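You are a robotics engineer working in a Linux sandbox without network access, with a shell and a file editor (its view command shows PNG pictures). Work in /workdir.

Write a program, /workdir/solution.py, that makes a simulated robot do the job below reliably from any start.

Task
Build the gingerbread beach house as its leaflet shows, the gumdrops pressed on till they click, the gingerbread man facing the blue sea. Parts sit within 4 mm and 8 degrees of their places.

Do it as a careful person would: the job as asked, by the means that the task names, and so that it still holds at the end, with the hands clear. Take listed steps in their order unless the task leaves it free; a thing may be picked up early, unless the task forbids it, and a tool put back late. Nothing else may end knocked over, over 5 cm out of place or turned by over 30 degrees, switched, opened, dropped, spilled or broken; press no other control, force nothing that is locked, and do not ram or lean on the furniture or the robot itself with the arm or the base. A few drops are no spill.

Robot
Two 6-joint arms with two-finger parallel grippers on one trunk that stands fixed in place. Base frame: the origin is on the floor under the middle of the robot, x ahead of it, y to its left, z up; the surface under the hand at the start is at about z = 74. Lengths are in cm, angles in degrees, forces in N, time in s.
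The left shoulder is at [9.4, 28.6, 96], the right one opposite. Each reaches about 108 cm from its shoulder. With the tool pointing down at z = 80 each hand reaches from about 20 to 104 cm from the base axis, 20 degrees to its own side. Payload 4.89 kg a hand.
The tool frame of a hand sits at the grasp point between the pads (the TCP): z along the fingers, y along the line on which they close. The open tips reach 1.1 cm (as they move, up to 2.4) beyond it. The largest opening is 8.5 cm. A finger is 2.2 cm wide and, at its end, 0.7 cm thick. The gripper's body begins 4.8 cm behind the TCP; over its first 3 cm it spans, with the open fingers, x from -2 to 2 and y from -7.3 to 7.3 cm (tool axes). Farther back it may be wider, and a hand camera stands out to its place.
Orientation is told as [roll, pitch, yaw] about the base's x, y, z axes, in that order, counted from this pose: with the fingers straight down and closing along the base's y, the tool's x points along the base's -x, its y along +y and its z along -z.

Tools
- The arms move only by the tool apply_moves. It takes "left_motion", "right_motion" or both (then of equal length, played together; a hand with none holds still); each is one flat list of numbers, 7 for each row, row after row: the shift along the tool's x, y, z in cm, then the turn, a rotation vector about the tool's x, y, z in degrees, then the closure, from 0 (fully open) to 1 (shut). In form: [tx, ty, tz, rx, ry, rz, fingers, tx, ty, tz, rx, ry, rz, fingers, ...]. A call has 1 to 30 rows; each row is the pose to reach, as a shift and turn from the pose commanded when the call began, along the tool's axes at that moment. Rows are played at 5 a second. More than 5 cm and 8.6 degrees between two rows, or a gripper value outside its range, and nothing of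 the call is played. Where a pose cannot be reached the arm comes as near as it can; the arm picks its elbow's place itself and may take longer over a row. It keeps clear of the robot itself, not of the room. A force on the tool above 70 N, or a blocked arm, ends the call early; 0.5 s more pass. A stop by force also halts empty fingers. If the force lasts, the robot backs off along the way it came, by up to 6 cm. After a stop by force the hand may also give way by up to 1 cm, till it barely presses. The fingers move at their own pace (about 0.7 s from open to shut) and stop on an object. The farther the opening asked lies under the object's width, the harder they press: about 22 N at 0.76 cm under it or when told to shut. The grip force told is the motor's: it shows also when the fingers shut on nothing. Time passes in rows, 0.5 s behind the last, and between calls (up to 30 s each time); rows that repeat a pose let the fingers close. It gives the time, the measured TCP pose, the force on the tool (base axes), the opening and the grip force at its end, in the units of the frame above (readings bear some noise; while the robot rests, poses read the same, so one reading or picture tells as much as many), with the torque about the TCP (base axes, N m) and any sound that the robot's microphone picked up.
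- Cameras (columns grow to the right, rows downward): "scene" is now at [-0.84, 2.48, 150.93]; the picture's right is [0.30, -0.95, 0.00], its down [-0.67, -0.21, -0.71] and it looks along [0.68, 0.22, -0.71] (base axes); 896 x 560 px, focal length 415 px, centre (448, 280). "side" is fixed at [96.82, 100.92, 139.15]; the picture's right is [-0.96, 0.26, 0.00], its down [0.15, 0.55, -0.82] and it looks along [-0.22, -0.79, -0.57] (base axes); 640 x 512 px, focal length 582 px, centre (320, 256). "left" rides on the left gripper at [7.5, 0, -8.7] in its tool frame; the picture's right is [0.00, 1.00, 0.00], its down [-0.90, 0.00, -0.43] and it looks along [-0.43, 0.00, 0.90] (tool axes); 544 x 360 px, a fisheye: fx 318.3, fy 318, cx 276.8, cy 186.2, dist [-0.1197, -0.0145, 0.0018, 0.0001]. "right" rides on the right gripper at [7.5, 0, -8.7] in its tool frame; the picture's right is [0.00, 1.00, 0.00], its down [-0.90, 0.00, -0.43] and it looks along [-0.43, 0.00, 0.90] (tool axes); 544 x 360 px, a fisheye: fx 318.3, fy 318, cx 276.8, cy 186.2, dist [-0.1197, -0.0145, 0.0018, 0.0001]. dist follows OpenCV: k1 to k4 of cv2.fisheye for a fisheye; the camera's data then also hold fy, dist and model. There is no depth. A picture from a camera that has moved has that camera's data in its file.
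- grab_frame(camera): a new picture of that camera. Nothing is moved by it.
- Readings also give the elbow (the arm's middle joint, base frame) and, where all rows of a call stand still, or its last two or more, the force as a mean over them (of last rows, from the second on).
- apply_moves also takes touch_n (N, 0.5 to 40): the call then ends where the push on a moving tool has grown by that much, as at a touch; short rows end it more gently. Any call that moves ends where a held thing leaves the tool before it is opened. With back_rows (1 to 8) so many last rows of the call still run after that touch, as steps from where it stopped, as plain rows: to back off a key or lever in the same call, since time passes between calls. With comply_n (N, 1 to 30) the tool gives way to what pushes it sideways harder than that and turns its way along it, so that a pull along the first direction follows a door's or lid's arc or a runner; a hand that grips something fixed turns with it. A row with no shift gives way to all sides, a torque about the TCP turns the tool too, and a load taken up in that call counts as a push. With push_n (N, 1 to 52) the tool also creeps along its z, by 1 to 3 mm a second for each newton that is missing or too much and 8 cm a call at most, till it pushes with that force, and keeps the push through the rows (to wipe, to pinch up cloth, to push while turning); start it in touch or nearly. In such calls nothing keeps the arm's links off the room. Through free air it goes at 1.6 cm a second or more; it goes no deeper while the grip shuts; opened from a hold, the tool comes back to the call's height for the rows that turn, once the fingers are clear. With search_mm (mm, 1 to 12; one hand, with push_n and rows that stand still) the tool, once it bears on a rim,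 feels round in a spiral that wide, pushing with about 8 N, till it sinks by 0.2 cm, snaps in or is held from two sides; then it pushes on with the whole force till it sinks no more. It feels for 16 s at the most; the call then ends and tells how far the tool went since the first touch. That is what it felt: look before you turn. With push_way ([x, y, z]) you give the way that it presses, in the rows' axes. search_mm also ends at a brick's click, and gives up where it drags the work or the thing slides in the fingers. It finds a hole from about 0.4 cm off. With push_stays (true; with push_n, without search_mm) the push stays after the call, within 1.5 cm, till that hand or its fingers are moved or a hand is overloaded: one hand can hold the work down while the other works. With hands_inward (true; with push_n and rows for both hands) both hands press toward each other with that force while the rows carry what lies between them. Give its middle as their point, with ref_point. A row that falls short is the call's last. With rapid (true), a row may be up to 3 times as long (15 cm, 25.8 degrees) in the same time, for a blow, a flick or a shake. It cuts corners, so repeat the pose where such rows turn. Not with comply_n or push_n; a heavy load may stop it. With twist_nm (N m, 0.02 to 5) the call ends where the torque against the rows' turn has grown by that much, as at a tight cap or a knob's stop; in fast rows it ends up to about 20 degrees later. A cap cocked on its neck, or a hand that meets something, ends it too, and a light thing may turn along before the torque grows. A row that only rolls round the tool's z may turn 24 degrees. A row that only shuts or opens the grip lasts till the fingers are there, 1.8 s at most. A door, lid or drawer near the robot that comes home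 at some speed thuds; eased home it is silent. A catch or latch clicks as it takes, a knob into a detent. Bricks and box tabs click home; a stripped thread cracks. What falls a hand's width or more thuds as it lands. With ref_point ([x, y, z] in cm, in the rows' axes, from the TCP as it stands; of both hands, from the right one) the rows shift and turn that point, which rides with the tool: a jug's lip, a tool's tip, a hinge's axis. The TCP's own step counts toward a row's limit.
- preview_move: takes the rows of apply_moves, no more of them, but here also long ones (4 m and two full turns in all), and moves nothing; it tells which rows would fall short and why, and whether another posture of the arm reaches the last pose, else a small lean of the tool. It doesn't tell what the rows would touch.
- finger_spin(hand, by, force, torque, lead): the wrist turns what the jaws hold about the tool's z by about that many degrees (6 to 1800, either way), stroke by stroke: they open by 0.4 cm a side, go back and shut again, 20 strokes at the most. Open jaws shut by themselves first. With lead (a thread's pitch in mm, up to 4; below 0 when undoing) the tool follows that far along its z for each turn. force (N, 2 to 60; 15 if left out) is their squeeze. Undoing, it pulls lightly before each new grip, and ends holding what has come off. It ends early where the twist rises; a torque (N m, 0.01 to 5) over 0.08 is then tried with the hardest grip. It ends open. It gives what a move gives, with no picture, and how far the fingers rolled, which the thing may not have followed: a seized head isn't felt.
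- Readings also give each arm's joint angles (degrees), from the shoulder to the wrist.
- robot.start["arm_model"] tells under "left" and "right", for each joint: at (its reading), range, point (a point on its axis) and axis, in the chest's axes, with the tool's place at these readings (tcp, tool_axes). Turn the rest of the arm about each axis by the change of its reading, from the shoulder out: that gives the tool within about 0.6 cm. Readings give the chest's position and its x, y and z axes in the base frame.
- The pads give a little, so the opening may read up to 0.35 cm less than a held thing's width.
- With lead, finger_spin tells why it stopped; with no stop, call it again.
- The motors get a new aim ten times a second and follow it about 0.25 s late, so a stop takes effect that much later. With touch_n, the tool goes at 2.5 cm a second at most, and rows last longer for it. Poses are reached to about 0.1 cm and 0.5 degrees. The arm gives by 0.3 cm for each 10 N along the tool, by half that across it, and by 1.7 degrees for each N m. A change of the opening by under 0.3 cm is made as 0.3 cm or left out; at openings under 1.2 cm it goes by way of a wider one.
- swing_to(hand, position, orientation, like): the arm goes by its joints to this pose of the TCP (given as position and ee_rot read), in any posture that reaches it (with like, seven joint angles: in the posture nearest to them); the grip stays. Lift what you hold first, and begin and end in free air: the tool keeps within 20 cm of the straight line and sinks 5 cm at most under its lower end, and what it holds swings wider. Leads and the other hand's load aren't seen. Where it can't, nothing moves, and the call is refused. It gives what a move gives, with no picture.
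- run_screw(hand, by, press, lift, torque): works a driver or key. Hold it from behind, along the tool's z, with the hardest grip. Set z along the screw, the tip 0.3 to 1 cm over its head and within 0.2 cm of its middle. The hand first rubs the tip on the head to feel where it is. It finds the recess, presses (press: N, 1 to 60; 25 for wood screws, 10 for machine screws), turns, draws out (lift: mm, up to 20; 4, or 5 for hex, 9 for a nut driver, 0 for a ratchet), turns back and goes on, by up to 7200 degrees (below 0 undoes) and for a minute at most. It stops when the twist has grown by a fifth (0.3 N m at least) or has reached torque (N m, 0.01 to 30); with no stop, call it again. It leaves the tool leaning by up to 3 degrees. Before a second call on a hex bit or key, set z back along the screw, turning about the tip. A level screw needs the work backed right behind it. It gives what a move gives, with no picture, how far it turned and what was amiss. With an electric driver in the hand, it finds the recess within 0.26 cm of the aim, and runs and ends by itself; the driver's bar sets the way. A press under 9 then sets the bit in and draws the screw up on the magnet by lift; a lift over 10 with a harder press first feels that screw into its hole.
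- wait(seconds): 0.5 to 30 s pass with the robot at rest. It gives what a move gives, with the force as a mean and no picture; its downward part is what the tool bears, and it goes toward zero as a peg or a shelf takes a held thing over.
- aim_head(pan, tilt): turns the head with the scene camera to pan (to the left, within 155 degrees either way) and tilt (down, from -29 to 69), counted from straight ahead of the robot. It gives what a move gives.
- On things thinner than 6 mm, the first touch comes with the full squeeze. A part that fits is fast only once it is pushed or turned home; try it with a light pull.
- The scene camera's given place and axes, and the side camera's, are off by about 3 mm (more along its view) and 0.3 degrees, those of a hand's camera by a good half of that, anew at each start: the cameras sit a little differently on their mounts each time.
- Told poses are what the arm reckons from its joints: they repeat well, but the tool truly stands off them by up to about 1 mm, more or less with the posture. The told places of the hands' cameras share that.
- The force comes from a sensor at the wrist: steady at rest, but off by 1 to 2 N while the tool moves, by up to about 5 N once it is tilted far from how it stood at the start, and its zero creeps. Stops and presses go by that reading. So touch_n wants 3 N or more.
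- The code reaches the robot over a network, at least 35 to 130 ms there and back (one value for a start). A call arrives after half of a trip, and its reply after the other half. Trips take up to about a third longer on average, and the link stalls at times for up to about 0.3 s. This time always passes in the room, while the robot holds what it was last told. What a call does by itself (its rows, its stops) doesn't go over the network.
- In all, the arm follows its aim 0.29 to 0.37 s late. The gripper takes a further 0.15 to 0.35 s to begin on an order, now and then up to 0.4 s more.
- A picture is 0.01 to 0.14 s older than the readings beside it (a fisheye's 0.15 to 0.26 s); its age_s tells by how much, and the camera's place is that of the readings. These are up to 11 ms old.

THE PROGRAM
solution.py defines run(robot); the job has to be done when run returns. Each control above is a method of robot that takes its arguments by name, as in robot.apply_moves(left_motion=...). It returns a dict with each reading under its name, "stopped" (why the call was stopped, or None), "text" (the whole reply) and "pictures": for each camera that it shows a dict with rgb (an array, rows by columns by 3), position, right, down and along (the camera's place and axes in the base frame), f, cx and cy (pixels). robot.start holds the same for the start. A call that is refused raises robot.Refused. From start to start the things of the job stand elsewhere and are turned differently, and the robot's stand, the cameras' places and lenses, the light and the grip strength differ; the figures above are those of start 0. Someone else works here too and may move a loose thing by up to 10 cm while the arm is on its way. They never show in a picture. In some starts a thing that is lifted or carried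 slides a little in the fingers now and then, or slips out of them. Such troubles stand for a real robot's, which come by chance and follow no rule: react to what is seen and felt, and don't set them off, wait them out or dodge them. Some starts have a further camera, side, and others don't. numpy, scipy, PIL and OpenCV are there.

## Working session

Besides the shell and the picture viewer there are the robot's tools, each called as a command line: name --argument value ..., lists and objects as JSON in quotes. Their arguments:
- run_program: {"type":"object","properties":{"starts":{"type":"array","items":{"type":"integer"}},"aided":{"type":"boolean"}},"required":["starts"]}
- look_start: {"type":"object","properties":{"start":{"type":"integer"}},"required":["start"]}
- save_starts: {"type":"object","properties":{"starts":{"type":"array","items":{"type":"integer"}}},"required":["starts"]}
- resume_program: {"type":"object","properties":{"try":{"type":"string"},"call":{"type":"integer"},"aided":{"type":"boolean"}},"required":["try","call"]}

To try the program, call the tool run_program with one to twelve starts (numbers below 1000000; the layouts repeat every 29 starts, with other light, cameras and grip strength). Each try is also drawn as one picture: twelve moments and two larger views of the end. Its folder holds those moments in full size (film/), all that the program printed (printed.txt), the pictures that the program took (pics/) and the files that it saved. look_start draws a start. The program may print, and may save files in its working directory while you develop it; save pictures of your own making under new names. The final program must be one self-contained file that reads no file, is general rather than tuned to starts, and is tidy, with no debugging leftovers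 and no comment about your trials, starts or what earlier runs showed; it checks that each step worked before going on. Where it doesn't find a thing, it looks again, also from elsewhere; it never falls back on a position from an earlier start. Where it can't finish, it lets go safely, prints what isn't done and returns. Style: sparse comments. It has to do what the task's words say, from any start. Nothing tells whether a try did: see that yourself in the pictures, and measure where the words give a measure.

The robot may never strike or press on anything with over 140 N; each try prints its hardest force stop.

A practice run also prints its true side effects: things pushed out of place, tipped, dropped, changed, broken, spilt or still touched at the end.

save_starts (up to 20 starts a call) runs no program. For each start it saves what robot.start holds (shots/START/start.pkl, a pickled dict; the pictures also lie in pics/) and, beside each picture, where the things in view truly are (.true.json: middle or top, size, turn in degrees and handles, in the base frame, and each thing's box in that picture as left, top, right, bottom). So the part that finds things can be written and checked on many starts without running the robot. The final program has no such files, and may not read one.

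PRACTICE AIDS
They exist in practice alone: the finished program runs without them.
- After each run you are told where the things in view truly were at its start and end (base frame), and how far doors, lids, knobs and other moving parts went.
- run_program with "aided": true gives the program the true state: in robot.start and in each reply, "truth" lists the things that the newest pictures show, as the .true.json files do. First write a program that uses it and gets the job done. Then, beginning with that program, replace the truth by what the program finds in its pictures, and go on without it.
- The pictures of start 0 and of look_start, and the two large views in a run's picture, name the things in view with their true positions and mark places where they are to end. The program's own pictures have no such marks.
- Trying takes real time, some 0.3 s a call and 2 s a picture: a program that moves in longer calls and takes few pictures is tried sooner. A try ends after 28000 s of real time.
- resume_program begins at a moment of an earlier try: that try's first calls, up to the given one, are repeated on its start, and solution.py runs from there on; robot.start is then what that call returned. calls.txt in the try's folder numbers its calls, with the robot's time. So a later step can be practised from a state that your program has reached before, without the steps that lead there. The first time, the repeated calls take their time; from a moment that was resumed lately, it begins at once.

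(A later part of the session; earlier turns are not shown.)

```bash
cd /workdir && cat src/40_plan.py src/50_task.py
```

```text
# ---------------------------------------------------------------- choosing grasps

TILTS = (0, 8, -8, 14, -14, 20, -20, 26, -26, 32, -32, 38, -38, 44, -44, 50, -50, 56, -56)
SPARE, BACK = 1.2, 3.5
COMFORT = np.array([0.2, 0.7, 0.9, 0.9, 1.2, 1.2, 1.5, 1.5, 1.8])
PAD = np.array(list(itertools.product(np.linspace(-1.1, 1.1, 12), np.linspace(0, 3.7, 38))))


def backed(pose, by):
    return shifted(pose, -by * pose[:3, 2])


def height_along(pose, width, cloud):
    """How far the points near the fingertips reach up along the fingers."""
    tips = apply(pose, (0, 0, tip_depth(width)))
    return ((tips - cloud) @ pose[:3, 2])[np.linalg.norm(cloud - tips, axis=1) < 4].max(initial=0)


def grasp_pose(band, width, yaw, tilt):
    """The tool pose, over a part's origin, whose pads cover the band of heights evenly."""
    sin, cos = np.sin(np.radians(tilt)), np.cos(np.radians(tilt))
    tip = band[0] + 1.1 * abs(sin)
    ahead, heights = PAD[:, 0] * cos - PAD[:, 1] * sin, tip + PAD[:, 0] * sin + PAD[:, 1] * cos
    return frame(yaw=yaw) @ tool((-ahead[heights < band[1]].mean(), 0, tip), 0, tilt) @ frame((0, 0, -tip_depth(width)))


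class Grasp:
    """A tool pose in a part's frame, the part's width there, the fingers' opening for it and its drawback."""

    def __init__(self, pose, width, spare=SPARE, drawback=0.0):
        self.pose, self.width, self.opening, self.drawback = pose, width, width + spare, drawback


def grasps(kind, pose, snug=False):
    """All grasps from which a part can be stood upright; snug ones are off centre or barely open."""
    if pose[2, 2] > 0.6 or kind.wing:
        widths = {yaw: kind.widths[None] for yaw in np.arange(0, 360, 7.5 if snug else 15)} if None in kind.widths else kind.widths
        variants = [(ahead, spare) for ahead in (0, -0.5, 0.5) for spare in (SPARE, 0.65)] if snug else [(0, SPARE)]
        return [Grasp(frame(yaw=yaw) @ frame((ahead, 0, 0)) @ grasp_pose(kind.band, width, 0, tilt), width, spare,
                      3 * (abs(ahead) + SPARE - spare))
                for yaw, width in widths.items() for tilt in TILTS + (4, -4, 11, -11, 17, -17) * snug
                for ahead, spare in variants if not ahead or abs(tilt) < 35]
    if not kind.flank or pose[2, 2] < -0.6:
        return []
    width, underside = kind.widths[None], frame(yaw=underside_of(kind, pose))
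    return [Grasp(underside @ tool((kind.girth - 0.1, 0, kind.flank), 0, tilt) @ frame((1.1, 0, -tip_depth(width)), turn),
                  width, spare, 3 * (SPARE - spare))
            for tilt in ((61, 65) if kind.top < 3 else (40, 46, 52, 58)) for turn in (0, 180) for spare in (SPARE, 0.65)]


def underside_of(kind, pose):
    """The direction, about a lying part's z axis, in which its underside faces."""
    angle = np.degrees(np.arctan2(-pose[2, 1], -pose[2, 0]))
    return 90 * np.sign(angle) if kind.symmetry else angle


def lying_grasps(kind, pose):
    """Grasps of a part that has fallen over; a round one that is upside down is taken so as to lay it on its side."""
    if pose[2, 2] < -0.6 and kind.flank:
        width = kind.widths[None]
        return [Grasp(frame((0, 0, 0.7), roll=180) @ tool((0, 0, 0), yaw, tilt) @ frame((0, 0, -tip_depth(width))), width)
                for yaw in range(0, 360, 15) for tilt in (42, -42, 48, -48)]
    if abs(pose[2, 2]) > 0.6:
        return []
    lying, band = frame(yaw=underside_of(kind, pose), pitch=-90), (max(0.1 - kind.girth, -0.5), 0.3)
    return [Grasp(lying @ frame((z, x, 0)) @ grasp_pose(band, width, yaw + turn, tilt), width, spare, rank / 2 + 3 * (SPARE - spare))
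            for rank, (x, z, yaw, width) in enumerate(kind.spans) for turn in (0, 180)
            for tilt in (TILTS[:7] if kind.flank else [0]) for spare in (SPARE, 0.65)]


def corner_grasps():
    """Grasps of the deck's handle from any side; they hold well enough to drag it."""
    corners = DECK.solids[1].rings[0]
    return [Grasp(grasp_pose(DECK.band, width, yaw, tilt), width)
            for yaw in range(0, 360, 10) for width in [np.ptp(apply(frame(yaw=-yaw), corners)[:, 1])] for tilt in TILTS]


def turns(kind):
    count = kind.symmetry or 24
    return [frame(yaw=360 * i / count) for i in range(count)]


class Site:
    """Rates tool poses near some spots: reach, lean, and room on the way down.

    things and clutter are points to keep clear of; floor gives the ground's height under and
    round points; snags are tool poses at which the fingers have met something before.
    """

    def __init__(self, things, clutter, floor, snags, spots, rise):
        cloud = np.concatenate([things, clutter])
        self.cloud = cloud[cKDTree(spots).query(cloud)[0] < 24]
        self.things, self.floor, self.snags, self.rise, self.costs = things[::4], floor, snags, rise, {}
        self.ground = floor(things, 0).max()

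    def cost(self, pose, opening):
        key = (np.round(pose, 2) + 0.0).tobytes(), opening
        if key not in self.costs:
            self.costs[key] = self.rate(pose, opening)
        return self.costs[key]

    def rate(self, pose, opening):
        top = shifted(pose, self.rise * UP)
        if not (reachable(pose) and reachable(top)) or pose[2, 2] > -0.4:
            return np.inf
        tips = fingertips(pose, opening)
        if (tips[:, 2] < self.floor(tips, 0.1) - 0.05).any():
            return np.inf
        rooms = np.full(len(COMFORT), 2.0)
        rooms[-1] = min(height_over(pose, opening, self.ground)[1] - 0.5, wrist_room(pose, self.things, self.ground + 4))
        hover = backed(top, BACK)
        for passed in (pose, backed(pose, 2.5), backed(pose, 5), top, backed(top, BACK / 2), hover, shifted(hover, 3 * UP)):
            rooms = np.minimum(rooms, clearances(passed, opening, self.cloud))
            if rooms.min() <= 0.1:
                return np.inf
        stretch, _, roll = posture(top)
        tightness = (np.maximum(1 - rooms / COMFORT, 0) ** 2).max()
        low_camera = max(-pose[2, 0] - 0.45, 0)
        doubts = int((tips[:, 2] < self.floor(tips, 0.5) - 0.05).any()) + sum(
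            np.linalg.norm(snag[:3, 3] - pose[:3, 3]) < 0.4 and abs(snag[:3, 1] @ pose[:3, 1]) > 0.95 for snag in self.snags)
        return ((leaning(pose) / 30) ** 2 + 4 * low_camera + 8 * tightness + 6 * doubts
                + max(stretch - 78, 0) / 3 + abs(roll) / 200)


def best_grasp(options, own, pose, places, here, there):
    """The cheapest (cost, grasp, place) that works both where the part is and where it goes."""
    rated = [(here.cost(pose @ grasp.pose, grasp.opening) + grasp.drawback, grasp) for grasp in options]
    best = (np.inf, None, None)
    for cost, grasp in sorted(rated, key=lambda entry: entry[0]):
        if cost >= best[0]:
            break
        if clearances(grasp.pose, grasp.opening, own).min() > 0.08:
            for place in places:
                total = cost + there.cost(place @ grasp.pose, grasp.opening)
                if total < best[0]:
                    best = (total, grasp, place)
    return best


# ---------------------------------------------------------------- the workshop: finding and moving things


class Part:
    """A part where it was last seen; below floor it is hidden, and it comes free when lifted by sunk."""

    def __init__(self, kind, pose, share, floor):
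        self.kind, self.pose, self.share, self.floor = kind, pose, share, floor
        self.home = pose if floor else None
        self.sunk = max(floor - self.cloud()[:, 2].min(), 0)
        self.step, self.place, self.lost = None, None, False

    def cloud(self):
        return apply(self.pose, self.kind.cloud)

    def middle(self):
        return apply(self.pose, self.kind.middle)


class Workshop:
    """Knows where things are and moves the hand among them."""

    def __init__(self, robot):
        self.robot = robot
        self.hand, self.helper = Hand(robot, "left"), Hand(robot, "right")
        self.mount = inverse(self.hand.pose) @ View(robot.start["pictures"]["left"]).told
        self.fix, self.balance = np.eye(4), 1.0
        self.ground = 74.9
        self.board = self.mat = self.table = self.held = self.passed = self.in_hand = self.grasp = None
        self.snags, self.misfits, self.first_scan = [], Counter(), []
        self.parts, self.fixed, self.clutter = [], [np.zeros((1, 3))], np.zeros((0, 3))

    def things(self, but=None):
        helper = [hand_cloud(self.helper.pose, self.helper.width)] if self.passed else []
        return np.concatenate(self.fixed + helper + [self.others(but)])

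    def others(self, but):
        return np.concatenate([np.zeros((1, 3))] + [part.cloud() for part in self.parts if part is not but and not part.lost])

    def unblocked(self, views, part):
        target, others = part.cloud(), self.others(part)
        return [view.unblocked(target, others) for view in views]

    def floor(self, points, margin):
        return self.ground - MAT * (outside_by(self.mat, points) > margin)

    def site(self, but, spots, rise):
        return Site(self.things(but), self.clutter, self.floor, self.snags, np.array(spots), rise)

    # ---- moving

    def room_check(self):
        """A test of whether the hand and its load have room at a pose."""
        things, opening = self.things(self.held), max(self.hand.opening, self.hand.width)
        cloud = np.concatenate([things, self.clutter])
        tree = cKDTree(cloud)
        load = apply(self.in_hand, self.held.kind.cloud[::3]) if self.held else np.zeros((0, 3))

        def clear(pose):
            carried = apply(pose, load)
            return (min(height_over(pose, opening, self.ground)) > 1.0 and clearances(pose, opening, cloud).min() > 1.0
                    and wrist_room(pose, things[::4], self.ground + 4) > 0 and (carried[:, 2] > self.ground + 1.5).all()
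                    and np.isinf(tree.query(carried, distance_upper_bound=1.5)[0]).all())

        return clear

    def go(self, poses, **options):
        """Follows the poses; any stop is a setback."""
        done = self.hand.follow(poses, **options)
        self.check_hold()
        if not done:
            raise Setback("the hand was stopped on its way")

    def check_hold(self):
        if self.held and not self.hand.holds():
            part, self.held = self.held, None
            part.pose, part.lost = self.hand.pose @ self.in_hand, True
            raise Setback(f"the {part.kind.name} left the fingers")

    def travel(self, goal):
        """Goes up, across and down, no higher than the things on the way call for."""
        start, clear = self.hand.pose, self.room_check()
        for lift in np.arange(0, 27, 1.5):
            level = min(start[2, 3], goal[2, 3]) + lift
            first, last = (within_reach(shifted(pose, max(level - pose[2, 3], 0) * UP)) for pose in (start, goal))
            if all(clear(within_reach(pose)) for pose in between(first, last, 1.5)):
                break
        rise = between(start, first, 3) if difference(start, first)[0] > 0.01 else []
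        self.go(rise + [within_reach(pose) for pose in between(first, last, 4)] + between(last, goal, 2.5) + [goal])

    # ---- looking

    def snap(self):
        view = View(self.robot.grab_frame(camera="left")["pictures"]["left"], self.balance)
        view.pose = view.told @ self.fix
        view.hide_fingers(view.told @ inverse(self.mount), self.hand.width)
        return view

    def look_from(self, pose):
        clear = self.room_check()
        for _ in range(20):
            pose = within_reach(pose)
            if clear(pose):
                break
            pose = shifted(pose, UP)
        self.travel(pose)
        return self.snap()

    def look_at(self, point, yaw, distance, tilt=0):
        """Takes a picture with the camera aimed at the point."""
        for more in range(0, 22, 3):
            pose = tool((0, 0, 0), yaw, tilt + more * np.sign(np.cos(np.radians(yaw))))
            pose = shifted(pose, point - apply(pose @ self.mount, (0, 0, distance)))
            if reachable(pose, 0.5):
                break
        return self.look_from(pose)

    def beside(self, pose):
        """A pose some way to the side, for a second view of what lies under this one."""
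        clear = self.room_check()
        sides = [shifted(pose @ frame((0, y, 0)), 2 * UP) for y in (-8, 8)]
        return min(sides, key=lambda side: (not reachable(side), not clear(side), difference(side, self.hand.pose)[0]))

    def spot_board(self, slices):
        slices.free[outside_by(self.mat, slices.points) > 0] = 0
        matches = slices.find(BOARD, frame((0, 0, self.ground + BOARD.stand)))
        if not matches:
            raise Trouble("the board is not in sight")
        return matches[0][1]

    def glance(self):
        """Finds the mat and the board roughly, with the head's camera."""
        view = View(self.robot.grab_frame(camera="scene")["pictures"]["scene"])
        balance_on_mat([view])
        slices = Slices([view], frame((75, 20, 0)), 100, 120, 0.5)
        self.mat = slices.mat(self.ground)
        return self.spot_board(slices)

    def find_board(self):
        """Finds the board and calibrates the hand's camera on it; gives the views taken."""
        self.helper.move(tool(RIGHT_ASIDE, 0))
        self.travel(tool(ASIDE, 0))
        board = self.glance()
        for _ in range(3):
            aimed = board
            views = [self.look_at(apply(aimed, (3.6, -0.8, 0)), yaw, distance, tilt) for yaw, distance, tilt in (
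                (100, 24, 0), (55, 23, -10), (5, 23, 0), (-45, 22, -15), (-45, 27, 15), (-100, 23, 0), (-150, 24, -10))]
            self.balance *= balance_on_mat(views)
            board = self.spot_board(Slices(views, aimed, 64, 64))
            sand = apply(board, np.insert(np.mgrid[-3:3:0.5, -3:3:0.5].reshape(2, -1).T, 2, 0, 1))
            self.balance *= balance_on(views, SAND, np.concatenate([pick(view.rgb, view.project(sand))[:, 0] for view in views]))
            board = refine(BOARD.openings, board, views, freedom(1.5, (0, 0, 5)), 1.2)[0]
            board, fix, share = calibrate(board, views)
            log('board', board[:3, 3], heading(board), fix[:3, 3], share, difference(aimed, board))
            if share > 0.8 and difference(aimed, board)[0] < 5:
                self.board, self.fix, self.ground = board, fix, board[2, 3] - BOARD.stand
                self.fixed = [apply(board, BOARD.cloud)]
                return views
        raise Trouble("the board was not found")

    def mat_frame(self):
        """The mat's middle, with x along its length, and its length and width."""
        sides = np.roll(self.mat, -1, 0) - self.mat
        lengths = np.linalg.norm(sides, axis=1)
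        long = sides[lengths.argmax()]
        centre = frame((*self.mat.mean(0), self.ground), np.degrees(np.arctan2(long[1], long[0])))
        return centre @ frame(yaw=180 * (centre[0, 1] < 0)), lengths.max(), lengths.min()

    def over_mat(self, views, margin, cell=0.25):
        centre, length, width = self.mat_frame()
        return Slices(views, centre, length + 2 * margin, width + 2 * margin, cell)

    def scan_mat(self):
        """Looks the whole mat over from three directions."""
        centre, length, width = self.mat_frame()
        spots = [(0.4, 0.25, 0), (0.35, -0.3, 0), (0.1, -0.1, 0), (-0.25, -0.25, 0)]
        spots += [(x, y, 90) for y, order in ((0.25, 1), (-0.25, -1)) for x in np.linspace(0.4, -0.4, 5)[::order]]
        spots += [(0.42, -0.25, 180), (0.3, 0.25, 180), (0.05, -0.3, 180), (-0.3, -0.35, 180), (-0.35, -0.05, 180), (-0.3, 0.2, 180)]
        return [self.look_at(apply(centre, (x * length, y * width, 0)), (heading(centre) + turn + 180) % 360 - 180, 29)
                for x, y, turn in spots]

    def credible(self, part):
        """Whether a fitted part rests on something and is not inside a known thing."""
        cloud = part.cloud()
        gaps = cKDTree(self.others(None) if part.floor else self.things()).query(cloud)[0]
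        least, most = ((cloud[:, 2] - self.floor(cloud, margin)).min() for margin in (0.5, -0.5))
        rests = part.floor or (most > -0.6 and min(least, gaps.min()) < 0.45)
        return rests and np.mean(gaps[cloud[:, 2] > np.percentile(cloud[:, 2], 60) - 0.05] < 0.35) < 0.15

    def sightings(self, kind, slices, rests, count, least=0.5):
        """The likeliest parts of a kind in the slices that are not known yet; rests pairs poses with floors."""
        matches = [(*match, floor) for rest, floor in rests for match in slices.find(kind, rest, count + 3)]
        rated = []
        for score, pose, floor in sorted(matches, key=lambda match: -match[0])[:count + 1 + min(2 * len(rests), 18)]:
            views = self.unblocked(nearest_views(slices.views, apply(pose, kind.middle), 7), Part(kind, pose, 0, floor))
            fits = [Part(kind, *fit, floor) for fit in settle(kind, pose, views, floor)] if len(views) >= 2 else []
            rated += [(score * part.share ** 4, part) for part in fits if self.credible(part)][:1]
        log('sightings', kind.name, [(round(float(m), 2), round(float(p.share), 2), round(np.degrees(np.arccos(p.pose[2, 2].clip(-1, 1))))) for m, p in rated])
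        found = []
        for merit, part in sorted(rated, key=lambda entry: -entry[0]):
            known = [other for other in self.parts + found if other.kind is kind and not other.lost]
            if part.share > least and all(np.linalg.norm(other.middle() - part.middle()) > 1.2 + kind.girth for other in known):
                found.append(part)
        if kind is MAN:
            for part in found[:count]:
                part.pose = face_forward(part.pose, nearest_views(slices.views, part.middle(), 14))
                part.home = part.pose if part.floor else None
        return found[:count]

    def as_packed(self, kind):
        return frame((0, 0, self.ground + kind.stand)), 0.0 if kind.holder is None else self.ground + min(HOLDER + 0.15, kind.top + 0.4)

    def survey(self, views):
        """Finds the parts of the kit and what stands round the mat."""
        scan = self.scan_mat()
        slices = self.over_mat(views + scan, 7)
        self.mat = slices.mat(self.ground)
        slices.free[outside_by(self.mat, slices.points) > 6] = 0
        slices.exclude(self.fixed[0])
        for kind in (DECK, ROOF, PALM, GABLE, WALL, SURFBOARD, TRUNK, MAN, STILT, RIDGE, RED_DROP, GREEN_DROP):
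            for part in self.sightings(kind, slices, [self.as_packed(kind)], sum(step.kind is kind for step in STEPS)):
                log('found', kind.name, part.share, unkit(part.pose[:3, 3]), heading(part.pose), np.degrees(np.arccos(part.pose[2, 2].clip(-1, 1))))
                self.parts.append(part)
                slices.exclude(part.cloud())
                if part.home is not None:
                    self.fixed.append(apply(part.home, kind.holder))
        self.first_scan = [view.without(self.others(None), 0.4) for view in scan]
        self.map_clutter(self.over_mat(slices.views, 20, 1.0))

    def map_clutter(self, slices):
        """Whatever is not bare table beside and behind the mat counts as tall."""
        for part in self.parts:
            slices.exclude(part.cloud(), 2.0)
        behind = apply(inverse(slices.centre), slices.points)[..., 1] > 3 - self.mat_frame()[2] / 2
        taken = (slices.cut("sand", self.ground - MAT) < 0.45) & (outside_by(self.mat, slices.points) > 1)
        self.table = cKDTree(slices.points[ndimage.binary_opening(~taken), :2])
        depth = ndimage.distance_transform_edt(ndimage.binary_opening(taken & behind & (slices.free > 0), iterations=2))
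        self.clutter = np.concatenate([
            slices.points[(depth >= ring) & (depth < ring + 1.2)] * [1, 1, 0] + (self.ground + height) * UP
            for height in range(0, 33, 2) for ring in [max(1, (height - 6) / 2.5)]])

    def unexplained(self, kind, scan, anew):
        """Slices of the table without the known things of a kind's colour and, if anew, without all that has not changed."""
        colour, alike = kind.solids[0].colour, [np.zeros((1, 3))]
        for cloud in self.fixed[1:] + [part.cloud() for part in self.parts if not part.lost]:
            if sum(pick(view.map(colour), view.project(cloud)).mean() for view in nearest_views(scan, cloud.mean(0), 4)) > 0.6:
                alike.append(cloud)
        views = [view.without(np.concatenate(alike), 0.45) for view in scan]
        for view, before in zip(views, self.first_scan):
            view.before = before if anew else None
        slices = self.over_mat(views, 14, 0.3)
        slices.free[self.table.query(slices.points[..., :2])[0] > 1.5] = 0
        return slices

    def look_closely(self, kind, spot, scan):
        """Looks at a place from all round for a part that may rest there in any way."""
        views = [self.look_at(spot, yaw, 23, tilt) for yaw, tilt in ((-150, 10), (-100, 20), (-50, 0), (0, 20), (50, 10), (100, 20))]
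        size = np.ptp(kind.cloud, axis=0).max()
        slices = Slices(views + nearest_views(scan, spot, 3), frame(spot), 1.6 * size + 9, 1.6 * size + 9, 0.25 if size < 10 else 0.35)
        slices.free[np.linalg.norm((slices.points - spot)[..., :2], axis=2) > 2 + size / 3] = 0
        return self.sightings(kind, slices, self.resting(kind, kind.rests() + kind.tumbles()), 1, 0.36)

    def resting(self, kind, rests):
        """The rests on each level that a part may have come down on, and the one in its holder."""
        levels = [self.ground - MAT, self.ground, self.board[2, 3], self.board[2, 3] + FLOOR]
        return [(shifted(rest, level * UP), 0.0) for rest in rests for level in levels] + [self.as_packed(kind)]

    def search(self, kind, part=None):
        """Looks for a missing part all over the table; tells whether it is found."""
        self.hand.opening = FULL_OPENING
        scan = [self.look_from(view.told @ inverse(self.mount)) for view in self.first_scan]
        slices, found, tried = self.unexplained(kind, scan, part is not None), [], []
        likely = [rough.middle() for rough in self.sightings(kind, slices, self.resting(kind, kind.rests()), 2, 0.3)]
        for spot in likely + slices.blobs(kind, self.ground, 3):
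            if all(fit.share < 0.55 for fit in found) and all(np.linalg.norm(spot - other) > 2.5 for other in tried):
                tried.append(spot)
                found += self.look_closely(kind, spot, scan)
        if not found:
            return False
        best = max(found, key=lambda fit: fit.share)
        if part:
            self.parts.remove(part)
            best.home = part.home
            if np.linalg.norm(best.middle() - part.middle()) < 0.3:
                best.share = min(best.share, part.share) / 2
        log('refound', kind.name, best.share, unkit(best.middle()), heading(best.pose), np.degrees(np.arccos(best.pose[2, 2].clip(-1, 1))))
        self.parts.append(best)
        return True
```

```bash
cd /workdir && sed -n 1,270p src/60_build.py
```

```text
# ---------------------------------------------------------------- building

PECKS = [(0, 0), (0.13, 0), (-0.13, 0), (0.07, 0.12), (-0.07, -0.12), (-0.07, 0.12), (0.07, -0.12), (0.26, 0), (-0.26, 0),
         (0.2, 0.13), (-0.2, -0.13), (-0.2, 0.13), (0.2, -0.13), (0, 0.24), (0, -0.24), (0.4, 0), (-0.4, 0)]


class Builder(Workshop):
    """Carries the leaflet's steps out."""

    def base_of(self, step):
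        return next((part for part in self.parts if part.kind is step.base and part.step), None)

    def frame_of(self, step):
        """The board's frame as the part that carries this step tells it."""
        base = self.base_of(step)
        if base is None:
            return self.board
        if base.kind is DECK:
            told = base.pose @ inverse(base.step.place)
            return frame((*told[:2, 3], self.board[2, 3]), heading(self.board) + (heading(told) - heading(self.board) + 90) % 180 - 90)
        top = (0, 0, base.kind.top)
        return shifted(self.board, (apply(base.pose, top) - apply(self.board @ base.step.place, top)) * [1, 1, 0])

    # ---- planning

    def plan(self, part, places, rim, extra=()):
        """The best (cost, grasp, place) for taking a part to one of the places."""
        here = self.site(part, [part.middle()], part.sunk + 0.5)
        there = self.site(part, [place[:3, 3] for place in places], rim + 1.2)
        for snug in (False, True):
            best = best_grasp([*grasps(part.kind, part.pose, snug), *extra], part.kind.cloud, part.pose, places, here, there)
            if best[0] < 6:
                break
        return best

    def free_places(self, part, pose):
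        """Roomy places on the mat, within easy reach, for a part that lies as in pose."""
        kind = part.kind
        rest = kind.rests()[0 if pose[2, 2] > 0.6 else -1]
        if pose[2, 2] <= 0.6:
            rest = rest @ frame(yaw=np.degrees(np.arctan2(pose[2, 0], pose[2, 1])))
        tree = cKDTree(self.things(part)[:, :2])
        outline = kind.cloud[::len(kind.cloud) // 60 + 1]
        grid = itertools.product(*(np.arange(lo, hi, 2.5) for lo, hi in zip(self.mat.min(0), self.mat.max(0))))
        rated = []
        for spot in (spot for spot in grid if outside_by(self.mat, np.array(spot)) < -2):
            for yaw in range(0, 360, 30):
                place = frame((*spot, self.ground), yaw) @ rest
                points = apply(place, outline)
                room = min(tree.query(points[:, :2])[0].min(), 2 - outside_by(self.mat, points).max(), max(4.0, 0.7 * kind.top))
                far = np.linalg.norm(place[:2, 3] - SHOULDER[:2])
                if room > 0.8:
                    rated.append((max(far - 80, 0) / 8 + np.linalg.norm(place[:2, 3] - pose[:2, 3]) / 25 - room, place))
        places = [place for _, place in sorted(rated, key=lambda entry: entry[0])[:200]]
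        if kind.flank and places:
            site = self.site(part, [place[:3, 3] for place in places], 0.5)
            places.sort(key=lambda place: all(site.cost(place @ grasp.pose, grasp.opening) > 4 for grasp in grasps(kind, place)))
        return [place @ turn for place in places[:10] for turn in turns(kind)] if pose[2, 2] < -0.6 else places[:36]

    # ---- handling

    def look_again(self, part, hover):
        """Goes to hover over a part, measures it closely and checks that it is still there."""
        kind = part.kind
        first = self.look_from(self.beside(hover))
        self.travel(hover)
        views = self.unblocked([first, self.snap()], part)
        level = leaning(part.pose) < 2
        pose, share = refine(kind.shapes, part.pose, views, freedom((0.3, 0.3, 0.1), (0.2, 0.2, 2) if level else 3),
                             0.35, frame(part.middle()), part.floor)
        log('relook', share, agreement(kind, pose, views[-1], part.floor), part.share, pose[:3, 3] - part.pose[:3, 3], rotation_vector(pose @ inverse(part.pose)))
        if min(share, agreement(kind, pose, views[-1], part.floor)) < 0.68 * part.share:
            part.lost = True
            raise Setback(f"the {kind.name} is not where it was")
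        if share > 0.45:
            part.pose = pose

    def reach_for(self, part, grasp):
        """Brings the open fingers round a part."""
        hand, kind = self.hand, part.kind
        over = height_along(part.pose @ grasp.pose, grasp.width, part.cloud())
        hand.opening = max(grasp.opening, 3.5)
        self.look_again(part, within_reach(backed(part.pose @ grasp.pose, over + 3)))
        goal, hand.opening = part.pose @ grasp.pose, grasp.opening
        self.go(between(hand.pose, backed(goal, over + 0.8), 1.5) + [backed(goal, over + 0.8)])
        hand.follow([backed(goal, by) for by in np.arange(over + 0.3, 0, -0.5)] + [goal] * 2, touch_n=5)
        log('at grasp', (goal - hand.pose)[:3, 3])
        self.grasp = grasp
        if difference(hand.pose, goal)[0] > 0.35:
            part.lost = True
            self.snags.append(goal)
            raise Setback(f"the fingers did not get round the {kind.name}")

    def fetch(self, part, grasp):
        """Grips a part and lifts it clear."""
        hand, kind = self.hand, part.kind
        self.reach_for(part, grasp)
        hand.grip(max(grasp.width - kind.squeeze, 0))
        if not (hand.holds() and abs(hand.width - grasp.width + 0.08) < 0.3) or hand.stopped:
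            part.lost = True
            self.snags.append(hand.pose)
            raise Setback(f"the fingers missed the {kind.name}")
        self.held, self.in_hand = part, inverse(hand.pose) @ part.pose
        self.in_hand[1, 3] = inverse(grasp.pose)[1, 3]
        log.watch = kind.name
        self.dismiss_helper()
        top = shifted(hand.pose, (part.sunk + 0.5) * UP)
        part.floor, part.sunk, clear = 0.0, 0.0, within_reach(backed(top, BACK))
        self.go(between(hand.pose, top, 0.6) + between(top, clear, 1.5))

    def hand_over(self, slanted):
        """Passes the held cookie to the right hand, which then holds it upright for a new grip."""
        part, helper = self.held, self.helper
        x, z, tilt = part.kind.wing
        wing = tool((x, 0, z), 0, tilt) @ frame((0, 0, -tip_depth(0.6)))
        self.travel(slanted @ inverse(self.in_hand))
        helper.opening, self.passed = 2.4, part
        helper.move(backed(MEETING @ SLANT @ wing, 9), rest=1)
        if helper.move(MEETING @ SLANT @ wing, step=0.6, rest=2, touch_n=5):
            helper.grip(0.15)
        if not helper.holds():
            self.dismiss_helper()
            raise Setback(f"the right hand missed the {part.kind.name}")
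        self.release(slanted, 0.0, 0.0)
        self.go(between(self.hand.pose, backed(self.hand.pose, 10), 3))
        helper.move(MEETING @ wing, rest=1)
        part.pose, part.share = MEETING @ inverse(MEETING @ SLANT) @ slanted, 0.3
        if not helper.holds():
            part.lost = True
            self.dismiss_helper()
            raise Setback(f"the {part.kind.name} left the right hand")

    def dismiss_helper(self):
        if self.passed:
            self.helper.grip(2.4)
            self.helper.move(backed(self.helper.pose, 9), step=1.5)
            self.helper.move(tool(RIGHT_ASIDE, 0))
            self.passed = None

    def hover_over(self, place, rim):
        """Carries the held part over its place; a flat one is measured anew in the fingers."""
        kind = self.held.kind
        self.travel(within_reach(backed(shifted(place @ inverse(self.in_hand), (rim + 1.2) * UP), BACK)))
        view = self.snap()
        if kind.girth > 2:
            carried = view.told @ inverse(self.mount)
            pose, share = refine(kind.shapes, carried @ self.in_hand, [view], freedom((0.3, 0.08, 0.3), (0.7, 3, 0.7)),
                                 0.6, carried @ frame((0, 0, 2)), squash=0.03)
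            slid, turned = difference(carried @ self.in_hand, pose)
            log('in hand', share, (inverse(carried) @ pose - self.in_hand)[:3, 3], rotation_vector(inverse(carried) @ pose @ inverse(self.in_hand)))
            if share > 0.6 and (slid > 0.25 or turned > 2):
                self.in_hand = inverse(carried) @ pose
        return view

    def turn_true(self, place):
        """Turns the held part on its pin by as much as it has twisted in the fingers."""
        pose, share = refine(self.held.kind.shapes, place, [self.snap()], freedom(0.1, (1, 1, 8)), 0.7)
        error = rotation_vector(inverse(pose) @ place)[2]
        log('twisted', share, error)
        if share > 0.5 and abs(error) > 2:
            self.go(between(self.hand.pose, place @ frame(yaw=error) @ inverse(place) @ self.hand.pose, 1.0))

    def lower(self, place, rim):
        """Feels the held part down into its place; gives how far short it stopped, or None on the rim."""
        hand, kind = self.hand, self.held.kind
        seat = place @ inverse(self.in_hand)
        ahead = unit(np.cross(seat[:3, 1], UP))
        entered, slid = min(rim, 2.4) - 0.45, 0.0

        def short():
            self.check_hold()
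            return hand.pose[2, 3] - seat[2, 3] - slid

        def sink(along, across, start, end=-0.4):
            offset, raised = along * ahead + across * np.cross(UP, ahead), shifted(hand.pose, (start - short()) * UP)
            rise = between(hand.pose, raised, 0.4) + [raised] if start > short() else []
            heights = np.linspace(start + slid, end, max(int((start + slid - end) / 0.2), 0) + 2)
            hand.follow(rise + [shifted(seat, offset + height * UP) for height in heights], touch_n=4)
            log('short', (along, across), short(), (hand.pose - seat)[:2, 3])

        def coax():
            if short() > min(entered, 0.3):
                hand.push_down(6, rows=10, comply_n=1.5)
                log('short', 'pushed', short(), (hand.pose - seat)[:2, 3])

        arrived = hand.follow(between(hand.pose, shifted(seat, (rim + 1.2) * UP), 0.5), touch_n=6)
        sink(0, 0, short() + (-0.2 if arrived else 0.6), rim + 0.3)
        if not hand.stopped:
            sink(0, 0, short(), 0.0 if kind is RIDGE and not rim else -0.4)
        if short() > rim + 2.2:
            return None
        # The grip narrows the deck, so that it may drop over its pins only when let go.
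        if not rim or kind is DECK:
            return short()
        coax()
        if short() > entered and kind is not WALL:
            # The face beside the hole tells how far the part has slid down in the fingers.
            sink(0, 0.5, short() + rim + 0.4)
            slid = max(short() - rim, 0)
            self.in_hand = inverse(shifted(seat, slid * UP)) @ place
        deepest = np.inf
        for along, across in PECKS:
            if short() > entered:
                sink(along, across, max(short(), rim) + 0.4)
                if short() < deepest - 0.12:
                    coax()
                deepest = min(deepest, short())
        return short() if short() <= entered else None

    def let_go(self, part):
        hand = self.hand
        clear = backed(hand.pose, height_along(hand.pose, hand.width, part.cloud()) + 3)
        hand.grip(self.grasp.opening)
        self.go([within_reach(pose) for pose in between(hand.pose, clear, 1.2) + [clear] * 2])

    def release(self, place, floor, sunk):
        part, self.held = self.held, None
        part.pose, part.floor, part.sunk = place, floor, sunk
        log.watch = None
        self.let_go(part)

    def put_aside(self):
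        """Puts the held part back in its holder or down on the mat."""
        part = self.held
        pose = self.hand.pose @ self.in_hand
        for places, rim in (([] if part.home is None else [part.home @ turn for turn in turns(part.kind)], HOLDER),
                            (self.free_places(part, pose), 0)):
            if places:
                site = self.site(part, [place[:3, 3] for place in places], rim + 1.2)
                cost, place = min(((site.cost(place @ inverse(self.in_hand), self.grasp.opening), place) for place in places),
                                  key=lambda entry: entry[0])
                if cost < np.inf and self.set_down(place, rim):
                    return
        raise Trouble(f"there is no place to put the {part.kind.name} down")

    def set_down(self, place, rim):
        self.hover_over(place, rim)
        if self.lower(place, rim) is None:
            self.go(between(self.hand.pose, within_reach(shifted(self.hand.pose, 2 * UP)), 0.5))
            return False
        self.release(place, self.as_packed(self.held.kind)[1] if rim else 0.0, rim)
        return True

    def press(self, part, high, forces):
        """Presses on a part's top with the shut fingers, harder till it clicks; gives how high it then stands."""
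        hand = self.hand
        top, rise = apply(part.pose, (0, 0, part.kind.top)), max(high, 0.5) + 1.2
        site = self.site(part, [top], rise)
        poses = [tool(top, yaw, tilt) @ frame((0, 0, -tip_depth(0))) for yaw in range(-180, 180, 15) for tilt in TILTS[:7]]
        goal = min(poses, key=lambda pose: site.cost(pose, 0.0) + np.linalg.norm(tool_angles(pose) - tool_angles(hand.pose)) / 90)
        hand.opening = 0.0
        self.travel(shifted(goal, rise * UP))
        touched = not hand.move(shifted(goal, -0.5 * UP), step=0.25, rest=1, touch_n=4)
        for force in forces:
            if touched and "snap" not in hand.heard:
                hand.push_down(force)
        high = hand.pose[2, 3] - goal[2, 3]
        log('pressed', high, hand.heard)
        self.go([within_reach(shifted(hand.pose, up * UP)) for up in (0.5, 1.2, 2.5)])
        hand.opening = 3.5
        self.go([within_reach(shifted(hand.pose, 1.5 * UP))] * 4)
        return high

    def drag(self, deck):
        """Draws the deck nearer, where no square grip reaches its handle; tells whether it could."""
        hand, site = self.hand, self.site(deck, [deck.middle()], 0.5)
        inward = np.degrees(np.arctan2(*(SHOULDER - deck.middle())[1::-1]))
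        tree, cloud = cKDTree(self.things(deck)[:, :2]), deck.cloud()[::5]
        shifts = [frame(yaw=inward + turn)[:3, 0] * length for length in (4.5, 3) for turn in (0, 15, -15, 30, -30, 45, -45)]
        for shift in (shift for shift in shifts if tree.query((cloud + shift)[:, :2])[0].min() > 1.5):
```

```bash
cd /workdir && sed -n 271,520p src/60_build.py; cat exp/log.py exp/run1.py exp/sum.sh exp/ed.py
```

```text
            cost, grasp, place = best_grasp(corner_grasps(), DECK.cloud, deck.pose, [shifted(deck.pose, shift)], site, site)
            if grasp is not None:
                log('\nSTEP drag', cost, tool_angles(deck.pose @ grasp.pose), grasp.width, shift)
                self.reach_for(deck, grasp)
                for opening in np.arange(grasp.width - 0.3, 1.1, -0.32):
                    if hand.squeeze < 5:
                        hand.grip(opening)
                hand.move(shifted(hand.pose, shift), step=0.4, rest=1, touch_n=8)
                deck.pose, deck.lost = place, True
                self.let_go(deck)
                return True
        return False

    def way_out(self, part):
        """The level shift that brings a loose part into the most room without crowding it on the way."""
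        cloud, things = part.cloud(), self.things(part)
        tree = cKDTree(things[things[:, 2] > cloud[:, 2].min() + 0.3, :2])
        on_edge = part.kind.wing and abs(part.pose[2, 1]) < 0.5

        def crowding(shift):
            points = cloud[::3] + shift
            room = np.minimum(tree.query(points[:, :2])[0], 3 - outside_by(self.mat, points))
            return np.exp(-room / 1.5).mean() + max(np.linalg.norm(points.mean(0)[:2] - SHOULDER[:2]) - 80, 0) / 200

        ways = [way for yaw in range(0, 360, 15) for way in [frame(yaw=yaw)[:3, 0]] if not on_edge or abs(way @ part.pose[:3, 1]) > 0.7]
        paths = [way * np.arange(1, length + 1)[:, None] for way in ways for length in (4, 7, 10)]
        return min(paths, key=lambda path: max(map(crowding, path)) + crowding(path[-1]) + len(path) / 400)[-1]

    def shove(self, part):
        """Draws a part that offers no grip into the open, with the shut fingers on it; tells whether it could."""
        hand, cloud, shift = self.hand, part.cloud(), self.way_out(part)
        site = self.site(part, [part.middle(), part.middle() + shift], 1.5)
        rated = []
        for spot in cloud[::len(cloud) // 12 + 1]:
            top = np.array([*spot[:2], cloud[np.linalg.norm((cloud - spot)[:, :2], axis=1) < 1.0, 2].max()])
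            rated += [(site.cost(pose, 0.0) + np.linalg.norm((top - part.middle())[:2]), pose)
                      for yaw in range(-180, 180, 30) for tilt in (0, 14, -14, 26)
                      for pose in [tool(top, yaw, tilt) @ frame((0, 0, -tip_depth(0)))]]
        for cost, pose in sorted(rated, key=lambda entry: entry[0]):
            if cost < np.inf and all(site.cost(shifted(pose, shift * share), 0.0) < np.inf for share in (0.25, 0.5, 0.75, 1)):
                log('\nSTEP shove', part.kind.name, unkit(part.middle()), unkit(part.middle() + shift), cost, tool_angles(pose))
                hand.opening, part.lost = 0.0, True
                self.travel(within_reach(shifted(pose, 2 * UP)))
                hand.move(shifted(pose, -0.6 * UP), step=0.25, rest=1, touch_n=3)
                hand.play(between(hand.pose, shifted(hand.pose, shift), 0.4), push_n=4, push_way=hand.downward())
                self.go(between(hand.pose, within_reach(shifted(hand.pose, 6 * UP)), 1.5))
                return True
        return False

    def sits(self, part, place, views):
        """Fits a part where it was left; tells whether the views show it in its place."""
        kind, centre, views = part.kind, frame(part.middle()), self.unblocked(views, part)
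        pose, part.share = refine(kind.shapes, part.pose, views, freedom(0.4, (3, 3, 3 if kind.symmetry else 0)), 0.5, centre, part.floor)
        held_still = refine(kind.shapes, place, views, freedom(0.03, 0.4), 0.2, centre, part.floor)[1]
        off = apply(pose, kind.middle) - apply(place, kind.middle)
        log('placed', part.share, off @ self.board[:3, :3], rotation_vector(pose @ inverse(place)) @ self.board[:3, :3], held_still)
        slack = 0.42 if kind in (DECK, GABLE, WALL) else min(0.28 + 0.05 * self.misfits[kind], 0.42)
        fits = np.hypot(*off[:2]) < slack and abs(off[2]) < 0.42 and difference(place, pose)[1] < 6 and part.share > 0.45
        if not fits and held_still > max(0.82 * part.share, 0.42):
            pose, fits = place, True
        if part.share > 0.6:
            part.pose = pose
        return fits

    def inspect(self, part, place, views):
        """Checks that a part sits in its place, from more sides where the views leave doubt."""
        if self.sits(part, place, views):
            return
        yaw = tool_angles(self.hand.pose)[0]
        if self.sits(part, place, views + [self.look_at(part.middle(), (yaw + turn + 180) % 360 - 180, 22) for turn in (70, -70)]):
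            return
        part.lost = part.share <= 0.6
        if not part.lost or self.search(part.kind, part):
            self.misfits[part.kind] += 1
            raise Setback(f"the {part.kind.name} does not sit in its place")
        part.lost = False
        print(f"The {part.kind.name} cannot be made out in its place, nor anywhere else.")

    # ---- the steps

    def choose(self, step):
        """The free part that is easiest to bring to the step's place, with its plan."""
        missing = [(part.kind, part) for part in self.parts if part.lost and part is not self.passed]
        if not any(part.kind is step.kind and not part.step for part in self.parts):
            missing.append((step.kind, None))
        for kind, part in missing:
            if not self.search(kind, part):
                raise Trouble(f"the {kind.name} is nowhere to be seen")
        places = [shifted(self.frame_of(step) @ step.place, step.drop * UP) @ turn for turn in turns(step.kind)]
        plans = [(part, self.plan(part, places, step.rim)) for part in self.parts if part.kind is step.kind and not part.step]
        return min(plans, key=lambda entry: entry[1][0])

    def rearrange(self, part):
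        """Brings a part to where it is easier to take; tells whether a grasp for that was found."""
        kind, lying = part.kind, lying_grasps(part.kind, part.pose)
        passing = bool(lying and kind.wing)
        if passing:
            tries = [([MEETING @ SLANT @ frame(yaw=yaw) for yaw in (0, 180)], 0)]
        else:
            away = part.home is not None and difference(part.home, part.pose)[0] > 1
            tries = [([part.home @ turn for turn in turns(kind) + [frame(yaw=180)]] if away else [], HOLDER),
                     (self.free_places(part, part.pose), 0)]
        for places, rim in tries:
            _, grasp, place = self.plan(part, places, rim, lying) if places else (0, None, None)
            if grasp is not None:
                log('\nSTEP rearrange', kind.name, unkit(part.middle()), unkit(place[:3, 3]), tool_angles(part.pose @ grasp.pose), tool_angles(place @ grasp.pose), grasp.drawback)
                self.fetch(part, grasp)
                if passing:
                    self.hand_over(place)
                elif not self.set_down(place, rim):
                    raise Setback(f"the {kind.name} could not be put down")
                return True
        return False

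    def make_room(self, part):
        """Sets a neighbour aside that keeps the hand from a part; tells whether there was one."""
        options = grasps(part.kind, part.pose, True) + lying_grasps(part.kind, part.pose)
        for other in sorted(self.parts, key=lambda other: np.linalg.norm(other.middle() - part.middle()))[1:5]:
            if not other.step and other.kind.rests()[0][2, 2] > 0.6:
                other.lost = True
                site = self.site(part, [part.middle()], part.sunk + 0.5)
                other.lost = False
                if any(site.cost(part.pose @ grasp.pose, grasp.opening) < np.inf for grasp in options) and self.rearrange(other):
                    return True
        return False

    def attempt(self, step):
        """Tries a step once; tells whether it is done."""
        kind = step.kind
        for ridge in (part for part in self.parts if part.kind is RIDGE and kind is ROOF and not part.lost):
            if ridge.pose[2, 3] > self.ground + APEX:
                ridge.step = None
                if self.rearrange(ridge):
                    return False
        part, (cost, grasp, place) = self.choose(step)
        if cost > 9 and kind is DECK and part.pose[2, 3] < self.ground + 0.5 and self.drag(part):
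            return False
        if grasp is None:
            if self.rearrange(part) or (not part.floor and self.shove(part)) or self.make_room(part):
                return False
            raise Trouble(f"the {kind.name} cannot be gripped where it lies")
        log('\nSTEP', kind.name, cost, unkit(part.pose[:3, 3]), tool_angles(part.pose @ grasp.pose), tool_angles(place @ grasp.pose), grasp.drawback)
        self.fetch(part, grasp)
        self.hand.heard = ""
        view = self.hover_over(place, step.rim)
        if step.base is BOARD:
            board, share = refine(BOARD.openings, self.board, [view], freedom((0.05, 0.05, 0), (0, 0, 0.1)), 0.25, frame(place[:3, 3]))
            log('board again', share, (board @ inverse(self.board) @ place - place)[:3, 3])
            if share > 0.4:
                place = board @ inverse(self.board) @ place
        short = self.lower(place, step.rim)
        if short is None:
            raise Setback(f"the {kind.name} did not go into its place")
        if kind is PALM:
            self.turn_true(place)
        place, short = shifted(place, -step.drop * UP), short + step.drop
        self.release(place, self.board[2, 3] + FLOOR * (step.base is DECK) - 0.01, step.rim)
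        if kind in (RED_DROP, GREEN_DROP):
            short = self.press(part, short, (12, 18, 26, 36, 48))
        elif step.rim and short > 0.3:
            short = self.press(part, short, (6,))
        if step.rim and short > 0.4:
            part.pose = shifted(place, short * UP)
        if "snap" not in self.hand.heard or kind not in (RED_DROP, GREEN_DROP):
            self.inspect(part, place, [self.snap(), self.look_from(self.beside(self.hand.pose))])
        part.step, part.place = step, place
        return True

    def recover(self):
        """Frees the hand after a setback."""
        hand = self.hand
        if self.held:
            hand.move(within_reach(shifted(hand.pose, 2 * UP)), step=0.5, touch_n=8)
            self.check_hold()
            self.put_aside()
        else:
            hand.grip(max(hand.opening, hand.width + SPARE))
            hand.move(within_reach(backed(hand.pose, 4)), step=1.0)

    def carry_out(self, step):
        upset = False
        for _ in range(10):
            try:
                if upset:
                    self.recover()
                upset = False
                if self.attempt(step):
                    return
            except Setback as why:
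                print(f"Trying again: {why}.")
                log('SETBACK', why)
                upset = True
        raise Trouble(f"the {step.kind.name} would not go into its place")

    def open_steps(self):
        return [step for step in STEPS if not any(part.step is step for part in self.parts)]

    def review(self):
        """Looks the finished work over; a loose part that has left its place counts as not done."""
        self.hand.opening = FULL_OPENING
        views = [self.look_at(apply(self.board, spot), yaw, 27, tilt) for spot, yaw, tilt in (
            ((11, -2, 6), 60, 0), ((11, -2, 6), -20, 10), ((5, 0, 9), -45, 0), ((0, 0, 11), -45, -10), ((0, 0, 11), -120, 0))]
        for part in list(self.parts):
            if part.step and part.kind in (ROOF, RIDGE, TRUNK, PALM, MAN, SURFBOARD):
                log('review', part.kind.name)
                try:
                    self.inspect(part, part.place, views)
                except Setback as why:
                    print(f"Trying again: {why}.")
                    log('SETBACK', why)
                    part.step = None

    def build(self):
        self.survey(self.find_board())
        for _ in range(3):
            if self.open_steps():
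                while self.open_steps():
                    self.carry_out(self.open_steps()[0])
                self.review()

    def withdraw(self):
        """Puts down what the hand still holds and takes it away from the work."""
        hand, mishaps = self.hand, (Setback, Trouble, self.robot.Refused)
        with suppress(*mishaps):
            self.recover()
        with suppress(*mishaps):
            if self.held:
                hand.move(shifted(hand.pose, (self.ground - hand.pose[2, 3]) * UP), step=0.4, touch_n=4)
                self.release(hand.pose @ self.in_hand, 0.0, 0.0)
        with suppress(*mishaps):
            self.travel(tool(ASIDE, 0))
        with suppress(*mishaps):
            if self.passed:
                self.helper.move(tool(MEETING[:3, 3], 0))
                self.helper.move(tool((*MEETING[:2, 3], self.ground), 0), step=0.5, touch_n=4)
                self.dismiss_helper()


def run(robot):
    builder = Builder(robot)
    try:
        builder.build()
    except (Setback, Trouble, robot.Refused) as why:
        print(f"Stopped: {why}.")
        log('TROUBLE', why)
    builder.withdraw()
    undone = [step.kind.name for step in builder.open_steps()]
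    print(f"Not done: {', '.join(undone)}." if undone else "The beach house is built.")


import time,traceback
LOG=open('log.txt','w')
def fmt(x):
    if isinstance(x,(list,tuple)) and x and all(isinstance(a,(float,np.floating)) for a in x): x=np.array(x)
    return str((np.round(x,2)+0.).tolist()).replace(' ','') if isinstance(x,(np.ndarray,np.floating,float)) else str(x)
def log(*a):
    LOG.write(' '.join(map(fmt,a))+'\n');LOG.flush()
log.watch=None
def kit(u,v,z):
    k=np.sqrt(.5);return np.array([80-k*u+k*v,25-k*u-k*v,z])
def unkit(X):
    k=np.sqrt(.5);X=np.asarray(X,float);return np.stack([-k*(X[...,0]-80)-k*(X[...,1]-25),k*(X[...,0]-80)-k*(X[...,1]-25),X[...,2]],-1)
class Spy:
    def __init__(s,r):
        s.r=r;s.start=r.start;s.Refused=r.Refused;s.n=0;s.truth=r.start.get('truth',[]);s.t0=time.time();s.pics=0
    def __getattr__(s,k):
        def f(**kw):
            o=getattr(s.r,k)(**kw);s.n+=1
            T=o.get('truth') or []
            if T: s.truth=T
            if k=='grab_frame':
                s.pics+=1;log(f'  #{s.n} pic',kw['camera'],s.pics);return o
            side='right' if 'right_motion' in kw else 'left'
            rows=len(kw.get(side+'_motion',[]))//7;x=''
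            if log.watch and T:
                roll,pitch,yaw=o[side+'_ee_rot'];P=frame(o[side+'_position'],yaw,pitch,roll)@DOWNWARD
                C=[t for t in T if log.watch.split()[-1] in t['name']]
                if C:
                    t=min(C,key=lambda t:np.linalg.norm(t['centre']-P[:3,3]));x=f"held {fmt(apply(inverse(P),t['centre']))} y{t['yaw']-round(yaw):.0f} t{t['tilt']}"
            st=o['stopped'] or ''
            st='TOUCH'+st.split()[3] if 'changed by as much' in st else st[:90]
            log(f'  #{s.n} t{o["clock"]:.0f}/{time.time()-s.t0:.0f}',side[0]*(side=='right')+str(rows),''.join(f'{a[0]}{b}' for a,b in kw.items() if 'motion' not in a and a!='push_way'),unkit(o[side+'_position']),'F',np.round(o.get(side+'_mean force',o[side+'_force']),1),'w',o[side+'_grip_width'],o[side+'_finger_force'],st,'HEARD '+str(o['heard']) if 'heard' in o else '',x)
            return o
        return f
_run=run
def run(robot):
    robot=Spy(robot)
    try: _run(robot)
    except Exception: log(traceback.format_exc());raise
    robot.grab_frame(camera='scene')
    for t in robot.truth: log('END',t['name'],unkit(t['centre'])-[-5.55,9.32,0],t['yaw'],t['tilt'])
#!/bin/bash
# one line per step
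grep -E "^STEP|^short|^placed|^pressed|^in hand|^relook|^board again|SETBACK|TROUBLE|^refound|^twisted|Error" $1/log.txt | awk '/^STEP/{printf "\n%s %s:",substr($2,1,6),substr($3,1,5);next} /^short/{n=split($0,a," ");printf " s%s",a[n-1];next} /^relook/{printf " R%s/%s/%s",$2,$3,$4;next} /^board again/{next} /^placed/{printf " P%s%s",$2,$3;next} /^pressed/{printf " p%s%s",$2,$3;next} /^in hand/{printf " H%s%s%s",$3,$4,$5;next} {printf " | %s",$0}';echo
def sub(f,a,b,n=1):
    s=open(f).read();assert s.count(a)>=1,(f,a);s=s.replace(a,b) if n==0 else s.replace(a,b,n);open(f,'w').write(s)
def span(f,a,b,new):
    s=open(f).read();i=s.index(a);j=s.index(b,i) if b else len(s);open(f,'w').write(s[:i]+new+s[j:])
G,M,MO,V,P,T,B=['src/'+n+'.py' for n in '00_geom 10_models 20_motion 30_vision 40_plan 50_task 60_build'.split()]
```

```bash
cd /workdir && cp -r src src_v5 && cat exp/drop.py exp/pick.py; for d in runs/0[01]*; do [ -f $d/log.txt ] && grep -H -E "^refound" $d/log.txt | cut -c1-110; done | grep -v "runs/02" | awk '{print $1,$2,$3}' | sed 's/runs\///; s/\/log.txt:refound//' | sort | uniq -c | head -60
```

```text
# dev harness: lets chosen parts fall once per step
DROPS=None
_hover=Builder.hover_over
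_state={'done':set(),'rng':None,'step':None}
def _hover_over(self,place,rim):
    st=_state['step']
    if st is not None and st not in _state['done'] and _state['want'](STEPS.index(st)) and self.held.kind is st.kind:
        _state['done'].add(st);rng=_state['rng']
        real=self.go
        def go(poses,**o):
            self.go=real
            k=int(rng.integers(0,len(poses)-2));hand=self.hand;keep=hand.opening
            rows=[]
            for i,p in enumerate(poses[max(k-20,0):k+4]):
                pass
            if k>20: hand.follow(poses[:k-20]);poses=poses[k-20:];k=20
            for i,p in enumerate(poses[:k+4]):
                s=inverse(hand.pose)@p
                rows+=[*map(float,s[:3,3]),*map(float,rotation_vector(s)),float(1-(keep if i<k else max(self.grasp.width+.45,1.25))/8.5)]
            hand.read(self.robot.apply_moves(left_motion=rows))
            hand.opening=max(self.grasp.width+.45,1.25)
            log('DROPPED',self.held.kind.name,k,len(poses),unkit(hand.pose[:3,3]))
            self.robot.wait(seconds=1.5)
            self.robot.grab_frame(camera='scene')
            for t in self.robot.truth:
                if self.held.kind.name.split()[-1] in t['name']: log('  truth',t['name'],unkit(t['centre']),t['yaw'],t['tilt'])
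            self.check_hold()
        self.go=go
    return _hover(self,place,rim)
Builder.hover_over=_hover_over
_carry=Builder.carry_out
def _carry_out(self,step):
    _state['step']=step
    try: _carry(self,step)
    except Trouble as why:
        log('TROUBLE',why)
        if step.kind in (STILT,DECK): raise
        with suppress(Setback,Trouble): self.recover()
        if self.held or self.passed: raise
        for p in list(self.parts):
            if p.lost: self.parts.remove(p)
        skip=[step]+[s for s in STEPS if (step.kind is GABLE and s.kind in (WALL,ROOF,RIDGE)) or (step.kind is ROOF and s.kind is RIDGE) or (step.kind is TRUNK and s.kind is PALM)]
        _state['skip']+=skip
Builder.carry_out=_carry_out
_open=Builder.open_steps
Builder.open_steps=lambda self:[s for s in _open(self) if s not in _state['skip']]
_run0=run
def run(robot):
    seed=int(robot.start['pictures']['scene']['rgb'].astype(np.int64).sum()%100003)
    rng=_state['rng']=np.random.default_rng(seed);_state['skip']=[]
    chosen=set(PICK(rng));log('HARNESS',sorted(chosen))
    _state['want']=lambda i:i in chosen
    _run0(robot)
_search=Builder.search
def _search2(self,kind,part=None):
    import pickle
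    n=self.robot.pics
    pickle.dump(([(p.kind.name,p.pose,p.share,p.floor,p.lost,STEPS.index(p.step) if p.step else None,p.home) for p in self.parts],self.fixed,self.mat,self.clutter,self.table,self.board,self.fix,self.balance,self.snags),open(f'state{n}.pkl','wb'))
    log('SEARCH',kind.name,n);t=time.time()
    ok=_search(self,kind,part)
    for x in self.robot.truth:
        if kind.name.split()[-1] in x['name'] and (x['tilt']>2 or kind in (DECK,ROOF,PALM,RIDGE)): log('  truth',x['name'],unkit(x['centre']),x['yaw'],x['tilt'])
    log('searched',ok,round(time.time()-t),self.robot.pics-n)
    return ok
Builder.search=_search2


PICK=lambda r:[int(r.integers(9,11)),int(r.integers(11,13)),int(r.choice([4,13,14,15,17])),16,18,19]
      6 015_start146 red gumdrop
      1 015_start150 roof 0.66
      1 015_start151 roof 0.65
      7 016_start182 red gumdrop
      3 016_start183 green gumdrop
      1 016_start186 deck 0.61
      1 016_start186 deck 0.62
      4 016_start186 deck 0.63
      1 016_start186 deck 0.64
      1 016_start190 gingerbread man
      1 016_start190 palm top
      1 016_start194 deck 0.67
```

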